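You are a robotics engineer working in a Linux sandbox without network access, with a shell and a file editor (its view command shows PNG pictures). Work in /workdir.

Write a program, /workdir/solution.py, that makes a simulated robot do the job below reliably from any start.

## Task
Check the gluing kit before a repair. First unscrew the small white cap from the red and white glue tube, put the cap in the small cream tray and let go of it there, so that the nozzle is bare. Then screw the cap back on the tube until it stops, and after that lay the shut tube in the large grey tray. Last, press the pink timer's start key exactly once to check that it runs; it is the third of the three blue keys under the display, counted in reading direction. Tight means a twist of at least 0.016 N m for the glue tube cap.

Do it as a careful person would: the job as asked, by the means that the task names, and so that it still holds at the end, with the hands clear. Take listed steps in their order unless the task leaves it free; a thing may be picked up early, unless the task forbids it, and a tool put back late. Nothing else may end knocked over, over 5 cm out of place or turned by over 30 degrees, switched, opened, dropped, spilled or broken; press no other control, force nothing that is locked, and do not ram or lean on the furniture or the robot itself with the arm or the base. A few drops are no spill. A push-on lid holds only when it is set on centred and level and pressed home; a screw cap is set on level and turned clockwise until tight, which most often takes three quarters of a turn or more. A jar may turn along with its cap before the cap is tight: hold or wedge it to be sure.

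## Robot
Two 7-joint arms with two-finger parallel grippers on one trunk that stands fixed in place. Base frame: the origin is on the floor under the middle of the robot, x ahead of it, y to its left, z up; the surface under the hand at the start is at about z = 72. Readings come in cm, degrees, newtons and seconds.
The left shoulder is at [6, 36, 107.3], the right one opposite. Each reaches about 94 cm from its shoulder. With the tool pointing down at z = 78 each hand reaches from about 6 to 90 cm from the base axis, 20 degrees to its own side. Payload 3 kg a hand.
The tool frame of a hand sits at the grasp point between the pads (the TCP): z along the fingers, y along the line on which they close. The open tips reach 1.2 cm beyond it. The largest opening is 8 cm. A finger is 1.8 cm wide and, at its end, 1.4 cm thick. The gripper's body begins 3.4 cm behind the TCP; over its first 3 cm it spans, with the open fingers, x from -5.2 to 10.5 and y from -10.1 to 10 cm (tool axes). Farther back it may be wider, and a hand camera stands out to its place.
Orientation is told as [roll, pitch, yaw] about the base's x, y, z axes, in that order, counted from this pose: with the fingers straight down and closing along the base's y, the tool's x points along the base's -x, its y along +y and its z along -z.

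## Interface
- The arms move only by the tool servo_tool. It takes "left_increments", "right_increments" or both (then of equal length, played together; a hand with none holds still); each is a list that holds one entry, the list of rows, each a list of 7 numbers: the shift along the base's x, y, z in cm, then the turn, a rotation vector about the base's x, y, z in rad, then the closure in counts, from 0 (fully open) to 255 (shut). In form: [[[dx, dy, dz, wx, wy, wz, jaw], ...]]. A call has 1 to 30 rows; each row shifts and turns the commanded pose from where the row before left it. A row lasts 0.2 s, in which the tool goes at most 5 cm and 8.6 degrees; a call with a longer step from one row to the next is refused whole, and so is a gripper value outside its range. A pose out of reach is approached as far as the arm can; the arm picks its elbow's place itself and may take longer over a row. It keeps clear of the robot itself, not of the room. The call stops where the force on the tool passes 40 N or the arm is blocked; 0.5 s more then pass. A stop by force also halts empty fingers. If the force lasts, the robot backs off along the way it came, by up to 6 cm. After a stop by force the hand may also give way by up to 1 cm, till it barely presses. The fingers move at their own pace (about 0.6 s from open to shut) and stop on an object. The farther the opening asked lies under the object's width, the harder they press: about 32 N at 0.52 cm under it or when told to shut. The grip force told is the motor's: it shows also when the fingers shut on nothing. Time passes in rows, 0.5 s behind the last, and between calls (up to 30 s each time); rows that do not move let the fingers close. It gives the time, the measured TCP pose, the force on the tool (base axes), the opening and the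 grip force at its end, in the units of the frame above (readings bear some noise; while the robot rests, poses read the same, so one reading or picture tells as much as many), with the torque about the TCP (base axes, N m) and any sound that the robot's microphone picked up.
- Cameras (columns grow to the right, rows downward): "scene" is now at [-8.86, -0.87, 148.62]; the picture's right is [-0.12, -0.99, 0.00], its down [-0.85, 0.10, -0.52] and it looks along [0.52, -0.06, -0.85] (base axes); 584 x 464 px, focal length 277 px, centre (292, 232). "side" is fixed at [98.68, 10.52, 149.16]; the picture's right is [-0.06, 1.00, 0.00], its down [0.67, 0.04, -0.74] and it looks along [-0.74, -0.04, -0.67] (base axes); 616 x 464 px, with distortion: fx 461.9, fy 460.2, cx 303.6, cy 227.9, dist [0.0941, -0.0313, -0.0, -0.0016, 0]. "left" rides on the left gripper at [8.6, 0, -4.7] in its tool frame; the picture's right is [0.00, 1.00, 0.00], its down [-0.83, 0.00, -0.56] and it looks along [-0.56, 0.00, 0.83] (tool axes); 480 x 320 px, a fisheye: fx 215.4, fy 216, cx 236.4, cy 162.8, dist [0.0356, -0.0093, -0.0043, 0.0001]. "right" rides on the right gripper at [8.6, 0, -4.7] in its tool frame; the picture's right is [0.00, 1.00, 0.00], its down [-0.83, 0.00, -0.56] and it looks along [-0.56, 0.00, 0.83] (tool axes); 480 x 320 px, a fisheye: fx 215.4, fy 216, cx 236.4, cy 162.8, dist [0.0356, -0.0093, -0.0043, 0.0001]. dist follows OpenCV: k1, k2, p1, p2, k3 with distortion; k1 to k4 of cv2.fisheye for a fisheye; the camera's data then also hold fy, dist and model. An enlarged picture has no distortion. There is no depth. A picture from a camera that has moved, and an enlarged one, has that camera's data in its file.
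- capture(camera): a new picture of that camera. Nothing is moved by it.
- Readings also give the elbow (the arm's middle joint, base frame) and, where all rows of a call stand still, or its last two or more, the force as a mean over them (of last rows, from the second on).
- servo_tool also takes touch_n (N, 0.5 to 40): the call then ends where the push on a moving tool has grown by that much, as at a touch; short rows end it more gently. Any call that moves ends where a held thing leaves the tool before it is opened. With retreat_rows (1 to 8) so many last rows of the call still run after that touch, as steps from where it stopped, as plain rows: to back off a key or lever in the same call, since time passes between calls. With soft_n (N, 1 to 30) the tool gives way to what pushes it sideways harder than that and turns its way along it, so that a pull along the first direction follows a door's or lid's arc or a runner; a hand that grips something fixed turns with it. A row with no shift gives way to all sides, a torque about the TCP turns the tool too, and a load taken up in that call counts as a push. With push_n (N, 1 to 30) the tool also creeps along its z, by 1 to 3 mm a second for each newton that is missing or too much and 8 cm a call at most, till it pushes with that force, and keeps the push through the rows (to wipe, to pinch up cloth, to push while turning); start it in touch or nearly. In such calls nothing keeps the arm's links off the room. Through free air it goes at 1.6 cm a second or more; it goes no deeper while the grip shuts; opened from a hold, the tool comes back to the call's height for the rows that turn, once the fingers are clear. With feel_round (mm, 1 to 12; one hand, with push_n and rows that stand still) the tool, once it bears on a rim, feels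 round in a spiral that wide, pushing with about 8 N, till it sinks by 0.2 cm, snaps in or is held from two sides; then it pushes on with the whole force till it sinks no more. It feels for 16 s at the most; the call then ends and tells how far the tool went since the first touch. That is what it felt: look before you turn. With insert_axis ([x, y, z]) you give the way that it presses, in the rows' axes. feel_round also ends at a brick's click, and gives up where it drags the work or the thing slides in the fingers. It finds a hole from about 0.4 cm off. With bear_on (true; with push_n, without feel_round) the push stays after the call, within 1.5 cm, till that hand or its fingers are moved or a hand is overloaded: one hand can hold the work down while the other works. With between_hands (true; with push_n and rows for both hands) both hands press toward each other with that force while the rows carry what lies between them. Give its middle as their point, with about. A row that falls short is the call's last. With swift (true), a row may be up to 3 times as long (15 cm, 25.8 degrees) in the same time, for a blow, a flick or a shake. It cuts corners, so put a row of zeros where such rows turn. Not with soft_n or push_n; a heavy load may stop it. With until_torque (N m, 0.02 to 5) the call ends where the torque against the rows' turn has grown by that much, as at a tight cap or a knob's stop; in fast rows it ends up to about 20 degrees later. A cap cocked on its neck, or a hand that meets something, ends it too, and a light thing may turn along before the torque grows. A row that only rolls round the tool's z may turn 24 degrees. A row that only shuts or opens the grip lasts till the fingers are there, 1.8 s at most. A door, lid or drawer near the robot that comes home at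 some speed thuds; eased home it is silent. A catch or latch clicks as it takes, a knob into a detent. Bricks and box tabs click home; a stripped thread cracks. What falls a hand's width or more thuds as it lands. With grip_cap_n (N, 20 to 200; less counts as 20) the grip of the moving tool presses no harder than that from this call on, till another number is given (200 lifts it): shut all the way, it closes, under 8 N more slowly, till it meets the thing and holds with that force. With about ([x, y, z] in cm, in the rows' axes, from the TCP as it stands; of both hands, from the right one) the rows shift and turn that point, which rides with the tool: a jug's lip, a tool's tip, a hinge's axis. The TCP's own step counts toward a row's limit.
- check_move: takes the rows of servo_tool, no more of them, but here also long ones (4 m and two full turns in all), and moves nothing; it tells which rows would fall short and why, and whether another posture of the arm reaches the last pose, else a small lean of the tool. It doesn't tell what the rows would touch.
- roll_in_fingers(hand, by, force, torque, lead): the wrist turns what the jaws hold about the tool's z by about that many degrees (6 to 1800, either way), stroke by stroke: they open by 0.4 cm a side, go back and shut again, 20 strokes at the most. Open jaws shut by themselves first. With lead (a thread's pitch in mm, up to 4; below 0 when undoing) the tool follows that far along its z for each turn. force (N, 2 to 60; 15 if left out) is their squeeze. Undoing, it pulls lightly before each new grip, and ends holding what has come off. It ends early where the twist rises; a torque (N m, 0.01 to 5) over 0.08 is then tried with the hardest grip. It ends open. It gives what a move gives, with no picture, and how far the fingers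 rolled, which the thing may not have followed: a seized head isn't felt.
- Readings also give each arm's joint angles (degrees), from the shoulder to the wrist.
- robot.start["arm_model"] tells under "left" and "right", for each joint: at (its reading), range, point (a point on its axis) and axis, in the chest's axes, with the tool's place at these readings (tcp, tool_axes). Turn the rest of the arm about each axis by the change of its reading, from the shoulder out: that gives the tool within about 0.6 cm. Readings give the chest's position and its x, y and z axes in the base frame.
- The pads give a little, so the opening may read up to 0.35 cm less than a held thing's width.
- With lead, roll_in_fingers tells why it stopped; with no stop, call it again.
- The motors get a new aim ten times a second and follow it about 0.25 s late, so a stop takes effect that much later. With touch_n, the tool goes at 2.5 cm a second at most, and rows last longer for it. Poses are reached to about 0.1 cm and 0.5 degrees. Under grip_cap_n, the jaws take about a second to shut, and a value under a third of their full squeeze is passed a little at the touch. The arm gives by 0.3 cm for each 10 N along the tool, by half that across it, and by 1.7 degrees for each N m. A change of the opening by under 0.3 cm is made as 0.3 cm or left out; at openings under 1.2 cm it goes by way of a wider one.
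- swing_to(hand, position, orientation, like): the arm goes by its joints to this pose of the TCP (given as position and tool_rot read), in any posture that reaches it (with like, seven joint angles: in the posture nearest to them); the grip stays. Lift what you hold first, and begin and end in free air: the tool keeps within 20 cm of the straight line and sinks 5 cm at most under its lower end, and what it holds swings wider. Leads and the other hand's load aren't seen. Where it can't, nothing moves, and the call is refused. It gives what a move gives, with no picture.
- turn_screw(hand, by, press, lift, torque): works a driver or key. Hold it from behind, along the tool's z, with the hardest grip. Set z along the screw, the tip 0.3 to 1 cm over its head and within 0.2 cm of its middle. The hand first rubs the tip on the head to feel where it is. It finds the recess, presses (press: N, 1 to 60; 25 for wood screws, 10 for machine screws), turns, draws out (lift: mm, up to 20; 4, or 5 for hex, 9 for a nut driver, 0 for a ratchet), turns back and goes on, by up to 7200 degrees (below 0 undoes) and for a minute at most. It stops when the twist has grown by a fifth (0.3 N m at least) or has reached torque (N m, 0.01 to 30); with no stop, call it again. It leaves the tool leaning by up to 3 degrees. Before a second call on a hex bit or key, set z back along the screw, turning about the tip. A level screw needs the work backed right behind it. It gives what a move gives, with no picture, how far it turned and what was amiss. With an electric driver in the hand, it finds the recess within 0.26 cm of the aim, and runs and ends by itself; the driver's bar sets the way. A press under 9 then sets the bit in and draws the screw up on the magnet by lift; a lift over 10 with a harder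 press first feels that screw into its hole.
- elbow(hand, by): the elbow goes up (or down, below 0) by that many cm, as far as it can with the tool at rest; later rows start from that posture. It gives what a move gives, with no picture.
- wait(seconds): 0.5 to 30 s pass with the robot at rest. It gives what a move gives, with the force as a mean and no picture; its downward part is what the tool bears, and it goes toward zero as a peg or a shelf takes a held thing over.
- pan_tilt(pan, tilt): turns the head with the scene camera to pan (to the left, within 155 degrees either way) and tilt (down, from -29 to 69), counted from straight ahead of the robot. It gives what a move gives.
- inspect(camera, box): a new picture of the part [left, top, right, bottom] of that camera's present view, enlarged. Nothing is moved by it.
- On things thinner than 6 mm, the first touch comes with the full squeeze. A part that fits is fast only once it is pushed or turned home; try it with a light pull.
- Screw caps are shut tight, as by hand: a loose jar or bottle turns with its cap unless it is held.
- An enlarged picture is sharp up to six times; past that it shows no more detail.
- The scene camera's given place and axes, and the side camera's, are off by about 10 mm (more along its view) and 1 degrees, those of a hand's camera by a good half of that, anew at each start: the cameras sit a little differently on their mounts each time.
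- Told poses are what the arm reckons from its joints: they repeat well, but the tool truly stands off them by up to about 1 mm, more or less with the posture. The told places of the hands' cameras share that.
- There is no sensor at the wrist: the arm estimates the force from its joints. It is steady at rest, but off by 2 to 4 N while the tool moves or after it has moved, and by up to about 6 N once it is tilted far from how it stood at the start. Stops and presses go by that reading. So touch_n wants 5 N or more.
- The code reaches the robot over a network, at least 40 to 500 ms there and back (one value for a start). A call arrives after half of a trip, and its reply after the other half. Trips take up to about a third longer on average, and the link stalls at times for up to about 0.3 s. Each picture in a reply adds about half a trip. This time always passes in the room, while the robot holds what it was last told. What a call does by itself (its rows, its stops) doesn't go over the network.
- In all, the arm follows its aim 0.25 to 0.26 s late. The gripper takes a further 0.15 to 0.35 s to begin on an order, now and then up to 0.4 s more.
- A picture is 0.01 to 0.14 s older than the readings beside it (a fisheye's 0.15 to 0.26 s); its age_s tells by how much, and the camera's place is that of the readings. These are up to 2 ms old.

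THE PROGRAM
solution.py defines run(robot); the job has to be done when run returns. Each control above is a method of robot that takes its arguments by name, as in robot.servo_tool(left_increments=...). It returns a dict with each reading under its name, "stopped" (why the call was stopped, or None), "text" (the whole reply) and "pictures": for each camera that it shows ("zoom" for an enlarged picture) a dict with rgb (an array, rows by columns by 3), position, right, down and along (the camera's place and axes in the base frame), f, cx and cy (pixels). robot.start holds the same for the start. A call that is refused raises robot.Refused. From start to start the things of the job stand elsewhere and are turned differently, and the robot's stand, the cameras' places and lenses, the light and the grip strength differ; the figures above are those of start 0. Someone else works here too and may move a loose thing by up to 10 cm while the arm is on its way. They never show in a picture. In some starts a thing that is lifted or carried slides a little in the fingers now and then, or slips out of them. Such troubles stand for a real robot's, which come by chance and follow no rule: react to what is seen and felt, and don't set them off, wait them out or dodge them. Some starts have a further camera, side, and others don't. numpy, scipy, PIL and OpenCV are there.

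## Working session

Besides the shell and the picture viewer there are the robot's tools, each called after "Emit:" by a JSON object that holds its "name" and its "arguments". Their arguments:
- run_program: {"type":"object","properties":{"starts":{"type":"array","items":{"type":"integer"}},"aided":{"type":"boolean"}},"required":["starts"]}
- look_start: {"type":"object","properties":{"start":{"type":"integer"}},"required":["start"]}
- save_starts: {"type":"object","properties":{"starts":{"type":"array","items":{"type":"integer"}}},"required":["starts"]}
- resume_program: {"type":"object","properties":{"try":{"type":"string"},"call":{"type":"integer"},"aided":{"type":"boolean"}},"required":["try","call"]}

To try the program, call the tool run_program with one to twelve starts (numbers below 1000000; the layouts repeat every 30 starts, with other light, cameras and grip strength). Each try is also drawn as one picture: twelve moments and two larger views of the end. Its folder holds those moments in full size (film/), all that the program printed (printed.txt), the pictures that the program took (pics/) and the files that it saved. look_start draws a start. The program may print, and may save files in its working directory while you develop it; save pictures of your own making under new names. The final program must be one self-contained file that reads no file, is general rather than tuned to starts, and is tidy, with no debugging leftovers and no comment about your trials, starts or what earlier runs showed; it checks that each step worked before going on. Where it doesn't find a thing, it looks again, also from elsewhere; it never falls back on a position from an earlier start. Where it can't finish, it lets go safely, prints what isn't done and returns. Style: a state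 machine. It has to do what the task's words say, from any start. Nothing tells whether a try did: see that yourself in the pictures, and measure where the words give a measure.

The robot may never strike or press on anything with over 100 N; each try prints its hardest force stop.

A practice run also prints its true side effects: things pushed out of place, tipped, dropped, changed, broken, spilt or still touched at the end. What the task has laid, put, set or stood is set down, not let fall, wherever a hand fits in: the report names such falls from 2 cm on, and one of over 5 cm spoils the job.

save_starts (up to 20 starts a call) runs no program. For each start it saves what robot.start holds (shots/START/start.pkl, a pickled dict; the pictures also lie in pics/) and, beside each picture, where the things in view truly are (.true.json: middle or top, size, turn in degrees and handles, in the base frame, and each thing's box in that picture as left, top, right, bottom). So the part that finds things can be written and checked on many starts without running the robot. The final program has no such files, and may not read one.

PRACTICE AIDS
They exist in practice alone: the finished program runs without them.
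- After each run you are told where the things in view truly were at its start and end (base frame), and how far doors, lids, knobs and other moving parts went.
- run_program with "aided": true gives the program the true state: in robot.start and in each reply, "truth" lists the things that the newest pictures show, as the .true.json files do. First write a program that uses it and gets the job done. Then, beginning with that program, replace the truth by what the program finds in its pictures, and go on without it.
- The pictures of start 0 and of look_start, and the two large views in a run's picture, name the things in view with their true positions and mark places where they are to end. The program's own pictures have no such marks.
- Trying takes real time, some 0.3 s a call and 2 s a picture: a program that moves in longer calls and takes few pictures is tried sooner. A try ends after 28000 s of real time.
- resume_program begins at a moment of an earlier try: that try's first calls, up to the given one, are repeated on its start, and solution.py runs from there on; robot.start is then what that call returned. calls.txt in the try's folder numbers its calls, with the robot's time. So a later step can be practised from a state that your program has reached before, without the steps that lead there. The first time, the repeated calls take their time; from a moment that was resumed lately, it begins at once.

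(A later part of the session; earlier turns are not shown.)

```bash
cd /workdir; for k in 30 56; do awk '/s: SEAT_CAP/{f=1} /PRESS_START/{f=0} f{print}' runs/019_start$k/dbg.txt | grep -v "^   fit\| pic " | sed 's/<_run_code//; s/j-1[45][0-9] g 2.3[0-9]//' | cut -c1-235 | tail -n +6; done | head -120
```

```text
77 105.7 spin<sight_tube L L [44.08  6.37 96.53] y10 j42 g 1.1 F [-0.4  0.1 -0.6] | R [44.  6. 89.] j-161 g 2.34 F [0.2 0.6 2.9] Mz 0.16  {"left joints allow a turn about the tool's z of": [250.0, -110.0]}
81 108.3 press_over_neck<seat_cap L L [43.89  6.5  94.31] y10 j46 g 1.1 F [-0.7 -1.2  1.2] | R [44.  6. 89.] j-161 g 2.34 F [0.6 0.1 2.8] Mz 0.12  {"left joints allow a turn about the tool's z of": [250.0, -70.0]}
82 110.1 press_over_neck<seat_cap L L [43.92  6.43 93.89] y10 j48 g 1.1 F [-1.7 -0.2  8.9] | R [44.   5.9 88.8] j-161 g 2.34 F [ 1.2 -0.9 -3. ] Mz 0.12  {"left joints allow a turn about the tool's z of": [300.0, -70.0]}
83 113.3 press_over_neck<seat_cap L L [43.91  6.47 93.9 ] y10 j47 g 1.1 F [-2.3  0.6  7.6] | R [44.   5.9 88.8] j-161 g 2.34 F [ 0.2 -2.5 -5.6] Mz -0.03  {"left joints allow a turn about the tool's z of": [300.0, -70.0]}
84 116.4 press_over_neck<seat_cap L L [43.9   6.48 93.88] y10 j47 g 1.1 F [-1.1  0.5  8.2] | R [44.   6.  88.8] j-161 g 2.33 F [ 1.3 -3.6 -5.9] Mz 0.1  {"left joints allow a turn about the tool's z of": [300.0, -70.0]}
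85 119.6 press_over_neck<seat_cap L L [43.88  6.45 93.89] y10 j47 g 1.1 F [-1.1  0.5  7.8] | R [44.   5.9 88.9] j-161 g 2.33 F [ 3.2 -1.4 -4.5] Mz 0.32  {"left joints allow a turn about the tool's z of": [300.0, -70.0]}
86 122.8 press_over_neck<seat_cap L L [43.83  6.51 93.58] y10 j48 g 1.1 F [ 0.2 -0.4  0.2] | R [44.  6. 89.] j-161 g 2.33 F [ 0.3 -2.3  2.9] Mz 0.13  {"left joints allow a turn about the tool's z of": [300.0, -70.0]}
87 124.0 press_over_neck<seat_cap L L [43.85  6.48 93.5 ] y10 j48 g 1.1 F [-0.7 -0.4  2.6] | R [44.   6.  88.9] j-161 g 2.33 F [ 1.4 -1.8  0.5] Mz 0.21  {"left joints allow a turn about the tool's z of": [300.0, -70.0]}
STATE TIGHTEN call 87
## 124 s: TIGHTEN
88 130.8 start_thread<tighten L L [43.83  6.47 93.34] y130 j-192 g 1.1 F [-1.1  0.3  3.7] | R [44.   6.  88.9] j-161 g 2.34 F [ 2.1 -0.5  0.1] Mz 0.1  {"left joints allow a turn about the tool's z of": [60.0, -310.0]}
89 131.8 start_thread<tighten L L [43.84  6.48 93.35] y130 j-192 g 1.1 F [-1.   0.1  3.8] | R [44.   6.  88.9] j-161 g 2.34 F [ 2.1 -0.3  0.1] Mz 0.09  {"left joints allow a turn about the tool's z of": [10.0, -310.0]}
90 132.9 cap_is_caught<start_thread L L [43.83  6.52 93.49] y130 j-192 g 1.1 F [-0.  -0.7 -1.5] | R [44.  6. 89.] j-161 g 2.34 F [ 0.7 -0.5  3.9] Mz -0.03  {"left joints allow a turn about the tool's z of": [10.0, -310.0]}
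91 134.1 cap_is_caught<start_thread L L [43.81  6.54 93.65] y130 j-192 g 1.1 F [ 1.3 -0.6 -7.7] | R [44.   6.1 89.2] j-161 g 2.33 F [-0.5  0.6  9.2] Mz 0.06  {"left joints allow a turn about the tool's z of": [10.0, -310.0]}
92 134.9 cap_is_caught<start_thread L L [43.82  6.47 93.41] y130 j-192 g 1.1 F [-0.2  0.   0.2] | R [44.  6. 89.] j-161 g 2.34 F [-0.6  1.3  3.3] Mz 0.14  {"left joints allow a turn about the tool's z of": [10.0, -310.0]}
93 135.9 open<start_thread L L [43.85  6.56 93.35] y130 j-192 g 2.32 F [-0.   0.5  0.7] | R [44.  6. 89.] j-161 g 2.34 F [-0.3  0.3  2.3] Mz 0.15  {"left joints allow a turn about the tool's z of": [10.0, -310.0]}
94 136.7 start_thread<tighten L L [43.83  6.55 93.08] y130 j-190 g 2.32 F [0.  0.5 1.2] | R [44.  6. 89.] j-161 g 2.34 F [-0.5  0.1  1.8] Mz 0.13  {"left joints allow a turn about the tool's z of": [60.0, -310.0]}
95 137.4 open<fresh_grip L L [43.84  6.56 93.08] y130 j-190 g 2.32 F [0.3 0.4 1.1] | R [44.  6. 89.] j-161 g 2.34 F [-0.5  0.2  1.7] Mz 0.13  {"left joints allow a turn about the tool's z of": [60.0, -310.0]}
96 141.2 spin<fresh_grip L L [43.84  6.54 93.1 ] y70 j109 g 2.32 F [-0.1 -0.8  0. ] | R [44.  6. 89.] j-161 g 2.34 F [0.7 0.3 2.6] Mz 0.14  {"left joints allow a turn about the tool's z of": [360.0, -10.0]}
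97 142.6 open<grasp L L [43.85  6.54 93.04] y70 j109 g 1.14 F [-0.3 -0.6  0.4] | R [44.  6. 89.] j-161 g 2.34 F [0.4 0.1 2.5] Mz 0.13  {"left joints allow a turn about the tool's z of": [360.0, -10.0]}
98 146.8 spin<tighten L L [43.77  6.47 92.94] y-140 j-101 g 1.14 F [-3.9 -2.5  2.4] | R [44.  6. 89.] j-161 g 2.34 F [ 1.9 -0.2  1.6] Mz 0.12  {"left joints allow a turn about the tool's z of": [150.0, -220.0]}
99 169.6 roll<tighten  L [43.77  6.44 92.95] y5 j44 g 1.94 F [0.2 0.1 0.3] | R [44.  6. 89.] j-161 g 2.33 F [ 1.2 -3.   2.9] Mz 0.03 the twist at the wrist rose to the torque asked for {'fingers rolled': 90.0, 'strokes': 3}
100 181.6 roll<tighten  L [43.81  6.44 92.95] y3 j42 g 1.97 F [-0.  -0.   0.3] | R [44.  6. 89.] j-161 g 2.33 F [ 1.3 -3.1  3. ] Mz 0.0 the twist at the wrist rose to the torque asked for {'fingers rolled': 2.0, 'strokes': 2}
##   the cap is at its stop after 542 degrees
101 182.8 open<tighten L L [43.81  6.44 92.95] y3 j42 g 2.38 F [ 0.  -0.   0.3] | R [44.  6. 89.] j-161 g 2.33 F [ 1.2 -3.2  3. ] Mz -0.01  {"left joints allow a turn about the tool's z of": [250.0, -70.0]}
102 184.2 open<grasp L L [43.81  6.44 92.95] y3 j42 g 1.18 F [ 0.  -0.   0.3] | R [44.  6. 89.] j-161 g 2.33 F [ 1.2 -3.2  3. ] Mz -0.03  {"left joints allow a turn about the tool's z of": [250.0, -70.0]}
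103 185.5 spin<_prove L L [43.82  6.44 92.94] y-9 j29 g 1.25 F [-0.9 -0.4  0.1] | R [44.1  6.  89. ] j-161 g 2.33 F [ 1.2 -3.3  3.7] Mz -0.1  {"left joints allow a turn about the tool's z of": [230.0, -90.0]}
104 186.9 spin<_prove L L [43.8   6.46 92.94] y-22 j16 g 1.3 F [-0.5 -1.1  1.2] | R [44.  6. 89.] j-161 g 2.33 F [ 1.1 -4.   3.3] Mz -0.06  {"left joints allow a turn about the tool's z of": [220.0, -100.0]}
##   PROOF gaps [1.18, 1.25, 1.3]
105 188.1 open<_prove L L [43.81  6.46 92.94] y-22 j16 g 2.39 F [-0.7 -1.2  1.2] | R [44.1  6.  89. ] j-161 g 2.33 F [ 1.4 -3.9  2.9] Mz 0.03  {"left joints allow a turn about the tool's z of": [220.0, -100.0]}
106 189.3 check_cap_home<_prove L L [43.8   6.5  97.16] y-22 j12 g 2.39 F [ 0.4 -0.7 -1.8] | R [44.1  6.  89. ] j-161 g 2.33 F [ 1.2 -3.8  2.8] Mz -0.01  {"left joints allow a turn about the tool's z of": [220.0, -140.0]}
108 190.8 spin<sight_tube L L [43.8   6.46 97.16] y-80 j-45 g 2.39 F [0.3 1.6 1. ] | R [44.  6. 89.] j-161 g 2.33 F [ 1.1 -3.6  2.9] Mz -0.02  {"left joints allow a turn about the tool's z of": [160.0, -160.0]}
110 192.6 spin<sight_tube L L [43.8   6.52 97.18] y10 j45 g 2.39 F [-0.5 -0.4  0.2] | R [44.1  6.  89. ] j-161 g 2.33 F [ 0.6 -4.2  3.6] Mz -0.04  {"left joints allow a turn about the tool's z of": [250.0, -70.0]}
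STATE LAY_TUBE call 111
## 193 s: LAY_TUBE
112 193.6 shift<rise L L [43.77  6.51 99.59] y10 j43 g 2.39 F [-0.5  0.  -0.3] | R [44.1  6.  89. ] j-161 g 2.33 F [ 0.3 -3.9  3.8] Mz -0.06  {"left joints allow a turn about the tool's z of": [250.0, -110.0]}
113 195.8 go<park_left L L [ 43.95  40.04 100.04] y0 j-8 g 2.39 F [ 1.  -0.8  0.2] | R [44.  6. 89.] j-161 g 2.33 F [ 0.3 -2.6  4.4] Mz -0.04  {"left joints allow a turn about the tool's z of": [250.0, -170.0]}
114 199.0 right_hand_down<lay_tube R L [ 44.    39.99 100.04] y0 j-8 g 2.39 F [ 1.  -0.3  0.4] | R [44.   6.  88.9] j-68 g 2.32 F [ 0.   1.4 -0.4] Mz -0.18  {"right joints allow a turn about the tool's z of": [220.0, -150.0]}
115 201.8 lay_tube R L [ 44.08  39.97 100.02] y0 j-8 g 2.39 F [-0.8 -1.5  0.1] | R [ 35.9 -26.8  83. ] j-76 g 2.3 F [-2.  -2.1  1.5] Mz -0.13  {"right joints allow a turn about the tool's z of": [200.0, -160.0]}
118 202.9 go<set_tube_down R L [ 44.08  39.96 100.03] y0 j-8 g 2.39 F [-1.  -1.4  0.1] | R [ 35.9 -26.7  83. ] j-76 g 2.3 F [-2.1 -2.1  1.4] Mz -0.13  {"right joints allow a turn about the tool's z of": [200.0, -160.0]}
119 207.1 go<set_tube_down R L [ 44.08  39.92 100.03] y0 j-8 g 2.39 F [-0.8 -1.2 -0.3] | R [ 35.9 -26.7  74.2] j-142 g 2.3 F [-2.2 -1.4  2.5] Mz -0.07  {"right joints allow a turn about the tool's z of": [260.0, -60.0]}
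120 208.3 open<set_tube_down R L [ 44.08  39.92 100.03] y0 j-8 g 2.39 F [-0.8 -1.2 -0.3] | R [ 35.9 -26.7  74.2] j-142 g 4.6 F [-1.9 -1.3  2.6] Mz -0.07  {"right joints allow a turn about the tool's z of": [260.0, -60.0]}
121 209.4 shift<set_tube_down R L [ 44.09  39.93 100.02] y0 j-8 g 2.39 F [-0.6 -0.4 -0.2] | R [ 35.9 -26.7  79.2] j-118 g 4.6 F [-0.9 -1.4  0.8] Mz -0.03  {"right joints allow a turn about the tool's z of": [240.0, -190.0]}
122 212.8 go<lay_tube R L [ 43.98  39.94 100.04] y0 j-8 g 2.39 F [-0.4 -0.7  0. ] | R [ 35.9 -26.7  93. ] j-117 g 4.6 F [-0.4  2.   0.1] Mz 0.0  {"right joints allow a turn about the tool's z of": [240.0, -110.0]}
80 130.2 bring_left_over<seat_cap L L [66.04  6.34 96.33] y10 j38 g 1.12 F [-0.4 -0.7 -2.3] | R [66.   6.  88.9] j-137 g 2.3 F [ 0.7 -2.6 -1.7] Mz 0.06  {"left joints allow a turn about the tool's z of": [270.0, -90.0]}
81 132.0 spin<sight_tube L L [66.03  6.38 96.33] y-80 j-46 g 1.12 F [-0.8 -2.4  1.4] | R [66.   6.  88.9] j-137 g 2.3 F [ 0.7 -2.7 -1.8] Mz 0.06  {"left joints allow a turn about the tool's z of": [180.0, -180.0]}
83 134.5 spin<sight_tube L L [66.08  6.35 96.31] y10 j38 g 1.12 F [-0.2  0.8 -0.6] | R [66.   6.  88.9] j-137 g 2.3 F [ 0.7 -2.7 -1.8] Mz 0.06  {"left joints allow a turn about the tool's z of": [270.0, -90.0]}
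87 138.6 press_over_neck<seat_cap L L [65.96  6.46 93.64] y10 j38 g 1.12 F [ 1.7 -0.8 -1. ] | R [66.   6.  88.9] j-137 g 2.3 F [ 0.9 -2.7 -1.7] Mz 0.08  {"left joints allow a turn about the tool's z of": [270.0, -90.0]}
88 140.6 press_over_neck<seat_cap L L [66.    6.4  93.33] y10 j38 g 1.12 F [-1.2  1.   4.1] | R [66.   6.  88.8] j-137 g 2.3 F [ 2.4 -3.1 -6. ] Mz 0.16  {"left joints allow a turn about the tool's z of": [270.0, -90.0]}
89 144.1 press_over_neck<seat_cap L L [66.03  6.42 93.33] y10 j38 g 1.12 F [-2.   0.8  5.9] | R [66.   6.  88.8] j-137 g 2.3 F [ 1.4 -3.3 -6.6] Mz -0.06  {"left joints allow a turn about the tool's z of": [270.0, -90.0]}
90 147.5 press_over_neck<seat_cap L L [66.01  6.41 93.32] y10 j38 g 1.12 F [-1.7 -2.3  3.6] | R [66.   6.  88.8] j-137 g 2.3 F [ 0.3 -3.2 -5.9] Mz -0.14  {"left joints allow a turn about the tool's z of": [270.0, -90.0]}
91 150.9 press_over_neck<seat_cap L L [65.92  6.45 93.04] y10 j38 g 1.12 F [-1.1 -0.6 -0.8] | R [66.   6.1 88.9] j-137 g 2.3 F [ 1.7 -1.8 -0.7] Mz 0.0  {"left joints allow a turn about the tool's z of": [270.0, -90.0]}
92 152.4 press_over_neck<seat_cap L L [65.97  6.39 92.91] y10 j38 g 1.12 F [-2.5 -1.1  0.9] | R [66.1  6.  88.8] j-137 g 2.3 F [ 3.5 -2.  -2.4] Mz 0.02  {"left joints allow a turn about the tool's z of": [270.0, -90.0]}
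STATE TIGHTEN call 92
## 152 s: TIGHTEN
93 159.2 start_thread<tighten L L [65.94  6.48 92.85] y138 j-177 g 1.12 F [-0.7 -2.7  2. ] | R [66.   6.1 88.9] j-137 g 2.3 F [-1.6  1.6 -2.6] Mz -0.09  {"left joints allow a turn about the tool's z of": [40.0, -320.0]}
94 160.2 start_thread<tighten L L [65.94  6.48 92.84] y138 j-177 g 1.12 F [-0.7 -2.7  1.9] | R [66.   6.1 88.9] j-137 g 2.3 F [-1.6  1.6 -2.5] Mz -0.1  {"left joints allow a turn about the tool's z of": [40.0, -320.0]}
95 161.7 cap_is_caught<start_thread L L [65.95  6.47 92.88] y138 j-177 g 1.12 F [ 0.2 -2.4 -2.2] | R [66.   6.1 89. ] j-137 g 2.3 F [-2.   0.9 -0.4] Mz -0.09  {"left joints allow a turn about the tool's z of": [40.0, -320.0]}
96 163.1 cap_is_caught<start_thread L L [65.95  6.49 93.09] y138 j-177 g 1.12 F [ 0.3 -2.1 -7.3] | R [66.   6.1 89.1] j-137 g 2.3 F [-3.3  0.6  5.3] Mz -0.25  {"left joints allow a turn about the tool's z of": [40.0, -320.0]}
97 164.2 cap_is_caught<start_thread L L [65.96  6.45 92.86] y138 j-177 g 1.12 F [-1.2 -0.9  1.5] | R [66.   6.1 88.9] j-137 g 2.3 F [-2.2  1.1  0.4] Mz -0.15  {"left joints allow a turn about the tool's z of": [40.0, -320.0]}
98 165.3 open<start_thread L L [65.98  6.56 92.74] y138 j-177 g 2.33 F [-0.  -1.4  1.5] | R [66.   6.  88.9] j-137 g 2.3 F [-2.   0.8 -0.5] Mz -0.15  {"left joints allow a turn about the tool's z of": [40.0, -320.0]}
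99 166.4 start_thread<tighten L L [65.94  6.45 92.77] y138 j-177 g 2.33 F [-0.1 -1.3 -0.3] | R [66.   6.  88.9] j-137 g 2.3 F [-2.2  0.5 -0.6] Mz -0.17  {"left joints allow a turn about the tool's z of": [40.0, -320.0]}
100 167.5 open<fresh_grip L L [65.94  6.45 92.76] y138 j-177 g 2.33 F [-0.1 -1.3 -0.3] | R [66.   6.  88.9] j-137 g 2.3 F [-2.1  0.5 -0.4] Mz -0.17  {"left joints allow a turn about the tool's z of": [40.0, -320.0]}
101 170.7 spin<fresh_grip L L [65.96  6.46 92.79] y18 j46 g 2.33 F [-0.5  1.  -0.6] | R [66.   6.  88.9] j-137 g 2.3 F [-1.2  0.7 -0.9] Mz -0.11  {"left joints allow a turn about the tool's z of": [280.0, -80.0]}
102 172.1 open<grasp L L [65.97  6.48 92.77] y18 j46 g 1.15 F [-0.2  1.6 -0.6] | R [66.   6.  88.9] j-137 g 2.3 F [-1.3  0.7 -1. ] Mz -0.12  {"left joints allow a turn about the tool's z of": [280.0, -80.0]}
103 177.2 spin<tighten L L [65.89  6.47 92.62] y160 j-156 g 1.15 F [-2.1 -2.6 -1.3] | R [66.   6.1 88.9] j-137 g 2.3 F [ 0.1  0.7 -1.9] Mz -0.21  {"left joints allow a turn about the tool's z of": [60.0, -300.0]}
104 199.2 roll<tighten  L [65.91  6.52 92.58] y-56 j-22 g 1.95 F [-0.3 -0.2 -1. ] | R [66.   6.  88.9] j-137 g 2.3 F [-2.4 -2.4  1. ] Mz -0.34 the twist at the wrist rose to the torque asked for {'fingers rolled': 69.0, 'strokes': 3}
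105 210.6 roll<tighten  L [65.93  6.55 92.59] y-57 j-24 g 1.98 F [-1.7 -1.1 -0.6] | R [66.   6.  88.9] j-137 g 2.3 F [-2.9 -2.1  0.3] Mz -0.34 the twist at the wrist rose to the torque asked for {'fingers rolled': 2.0, 'strokes': 2}
##   the cap is at its stop after 521 degrees
106 212.1 open<tighten L L [65.93  6.55 92.58] y-57 j-24 g 2.38 F [-1.6 -1.1 -0.7] | R [66.   6.  88.9] j-137 g 2.3 F [-3.  -2.1  0.3] Mz -0.34  {"left joints allow a turn about the tool's z of": [200.0, -180.0]}
107 213.5 open<grasp L L [65.93  6.55 92.58] y-57 j-24 g 1.18 F [-1.7 -1.1 -0.7] | R [66.   6.  88.9] j-137 g 2.3 F [-3.  -2.1  0.3] Mz -0.35  {"left joints allow a turn about the tool's z of": [200.0, -180.0]}
108 215.2 spin<_prove L L [65.96  6.54 92.56] y-70 j-37 g 1.25 F [0.4 0.2 0. ] | R [66.   6.  88.9] j-137 g 2.3 F [-3.4 -3.5  0.1] Mz -0.52  {"left joints allow a turn about the tool's z of": [190.0, -170.0]}
109 216.8 spin<_prove L L [65.97  6.54 92.57] y-83 j-49 g 1.3 F [-1.   0.2 -2.6] | R [66.   6.  88.9] j-137 g 2.3 F [-3.4 -2.4  0. ] Mz -0.42  {"left joints allow a turn about the tool's z of": [180.0, -180.0]}
##   PROOF gaps [1.18, 1.25, 1.3]
110 218.3 open<_prove L L [65.96  6.54 92.57] y-83 j-49 g 2.4 F [-1.5 -0.1 -2.7] | R [66.   6.  88.9] j-137 g 2.3 F [-3. -2. -0.] Mz -0.33  {"left joints allow a turn about the tool's z of": [180.0, -180.0]}
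111 219.7 check_cap_home<_prove L L [65.87  6.52 96.82] y-83 j-50 g 2.4 F [-0.1 -0.8  0.4] | R [66.   6.  88.9] j-137 g 2.3 F [-2.7 -2.   0. ] Mz -0.32  {"left joints allow a turn about the tool's z of": [180.0, -180.0]}
113 221.5 spin<sight_tube L L [65.85  6.5  96.79] y-80 j-47 g 2.4 F [ 0.6  0.6 -1. ] | R [66.   6.  88.9] j-137 g 2.3 F [-2.8 -2.   0. ] Mz -0.34  {"left joints allow a turn about the tool's z of": [180.0, -180.0]}
115 223.9 spin<sight_tube L L [65.89  6.57 96.75] y10 j39 g 2.4 F [ 0.3 -0.2 -2. ] | R [66.   6.  88.9] j-137 g 2.3 F [-2.4 -2.1 -0.1] Mz -0.29  {"left joints allow a turn about the tool's z of": [270.0, -90.0]}
STATE LAY_TUBE call 116
## 224 s: LAY_TUBE
117 225.6 shift<rise L L [65.88  6.56 99.53] y10 j38 g 2.4 F [-0.6 -0.1 -2.6] | R [66.   6.  88.9] j-137 g 2.3 F [-2.4 -1.8 -0.3] Mz -0.29  {"left joints allow a turn about the tool's z of": [270.0, -90.0]}
118 228.8 go<park_left L L [66.13 39.88 99.97] y-0 j-4 g 2.4 F [-1.9 -0.1 -2.5] | R [66.   6.  88.9] j-137 g 2.3 F [-0.3 -1.6 -0.6] Mz -0.04  {"left joints allow a turn about the tool's z of": [210.0, -120.0]}
119 232.4 right_hand_down<lay_tube R L [66.13 39.91 99.98] y-0 j-4 g 2.4 F [-2.5 -0.6 -2.1] | R [66.   6.1 89. ] j-76 g 2.3 F [-0.3  0.5 -1. ] Mz 0.07  {"right joints allow a turn about the tool's z of": [210.0, -150.0]}
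120 235.6 lay_tube R L [ 66.12  39.85 100.01] y-0 j-4 g 2.4 F [-0.6  0.5 -0.7] | R [ 61.3 -30.   82.9] j-106 g 2.27 F [ 1.2 -0.7 -0.2] Mz 0.16  {"right joints allow a turn about the tool's z of": [250.0, -150.0]}
123 237.7 go<set_tube_down R L [ 66.13  39.85 100.  ] y-0 j-4 g 2.4 F [-0.6  0.5 -0.8] | R [ 61.3 -30.   82.9] j-106 g 2.27 F [ 1.2 -0.7 -0.3] Mz 0.15  {"right joints allow a turn about the tool's z of": [250.0, -150.0]}
124 242.1 go<set_tube_down R L [ 66.13  39.85 100.  ] y-0 j-4 g 2.4 F [-0.6  0.6 -0.7] | R [ 61.3 -30.   74.2] j-102 g 2.27 F [1.  0.5 3.7] Mz 0.21  {"right joints allow a turn about the tool's z of": [250.0, -160.0]}
125 243.5 open<set_tube_down R L [ 66.13  39.85 100.  ] y-0 j-4 g 2.4 F [-0.5  0.6 -0.7] | R [ 61.3 -29.9  74.2] j-102 g 4.58 F [1.  0.6 4.2] Mz 0.2  {"right joints allow a turn about the tool's z of": [250.0, -160.0]}
126 245.0 shift<set_tube_down R L [66.14 39.85 99.99] y-0 j-4 g 2.4 F [-1.2  0.7 -0.7] | R [ 61.3 -29.9  79.1] j-101 g 4.58 F [ 0.7 -0.1  1. ] Mz 0.08  {"right joints allow a turn about the tool's z of": [250.0, -160.0]}
127 246.9 go<lay_tube R L [ 66.14  39.84 100.  ] y-0 j-4 g 2.4 F [-1.   0.4 -0.6] | R [ 61.3 -29.9  93. ] j-95 g 4.58 F [ 1.7  0.  -0.5] Mz 0.08  {"right joints allow a turn about the tool's z of": [250.0, -120.0]}
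```

```bash
cd /workdir; ls; ls src dev runs | head -100; wc -l src/* solution.py
```

```text
__pycache__
dev
lib0.py
pics
runs
shots
solution.py
src
start0
v
dev:
aided1.py
build.sh
dv.py
fing.pkl
fing.py
fing2.py
hooks.py
last.sh
logv.py
mont.py
rv.py
summ.py
t_near.py
t_search.py
tub.py
u.py
x1.py

runs:
003_start1
004_start1
005_start1
006_start1
007_start1
008_start1
009_start1
010_start1
011_start1
012_start1
013_start30
013_start33
013_start39
013_start56
014_start33
014_start39
015_start33
016_start33
017_start33
018_start33
019_start30
019_start33
019_start41
019_start56

src:
a_geometry.py
b_fit.py
c_shapes.py
d_search.py
e_rig.py
f_job.py
    74 src/a_geometry.py
   190 src/b_fit.py
   105 src/c_shapes.py
   172 src/d_search.py
   217 src/e_rig.py
   826 src/f_job.py
  1659 solution.py
  3243 total
```

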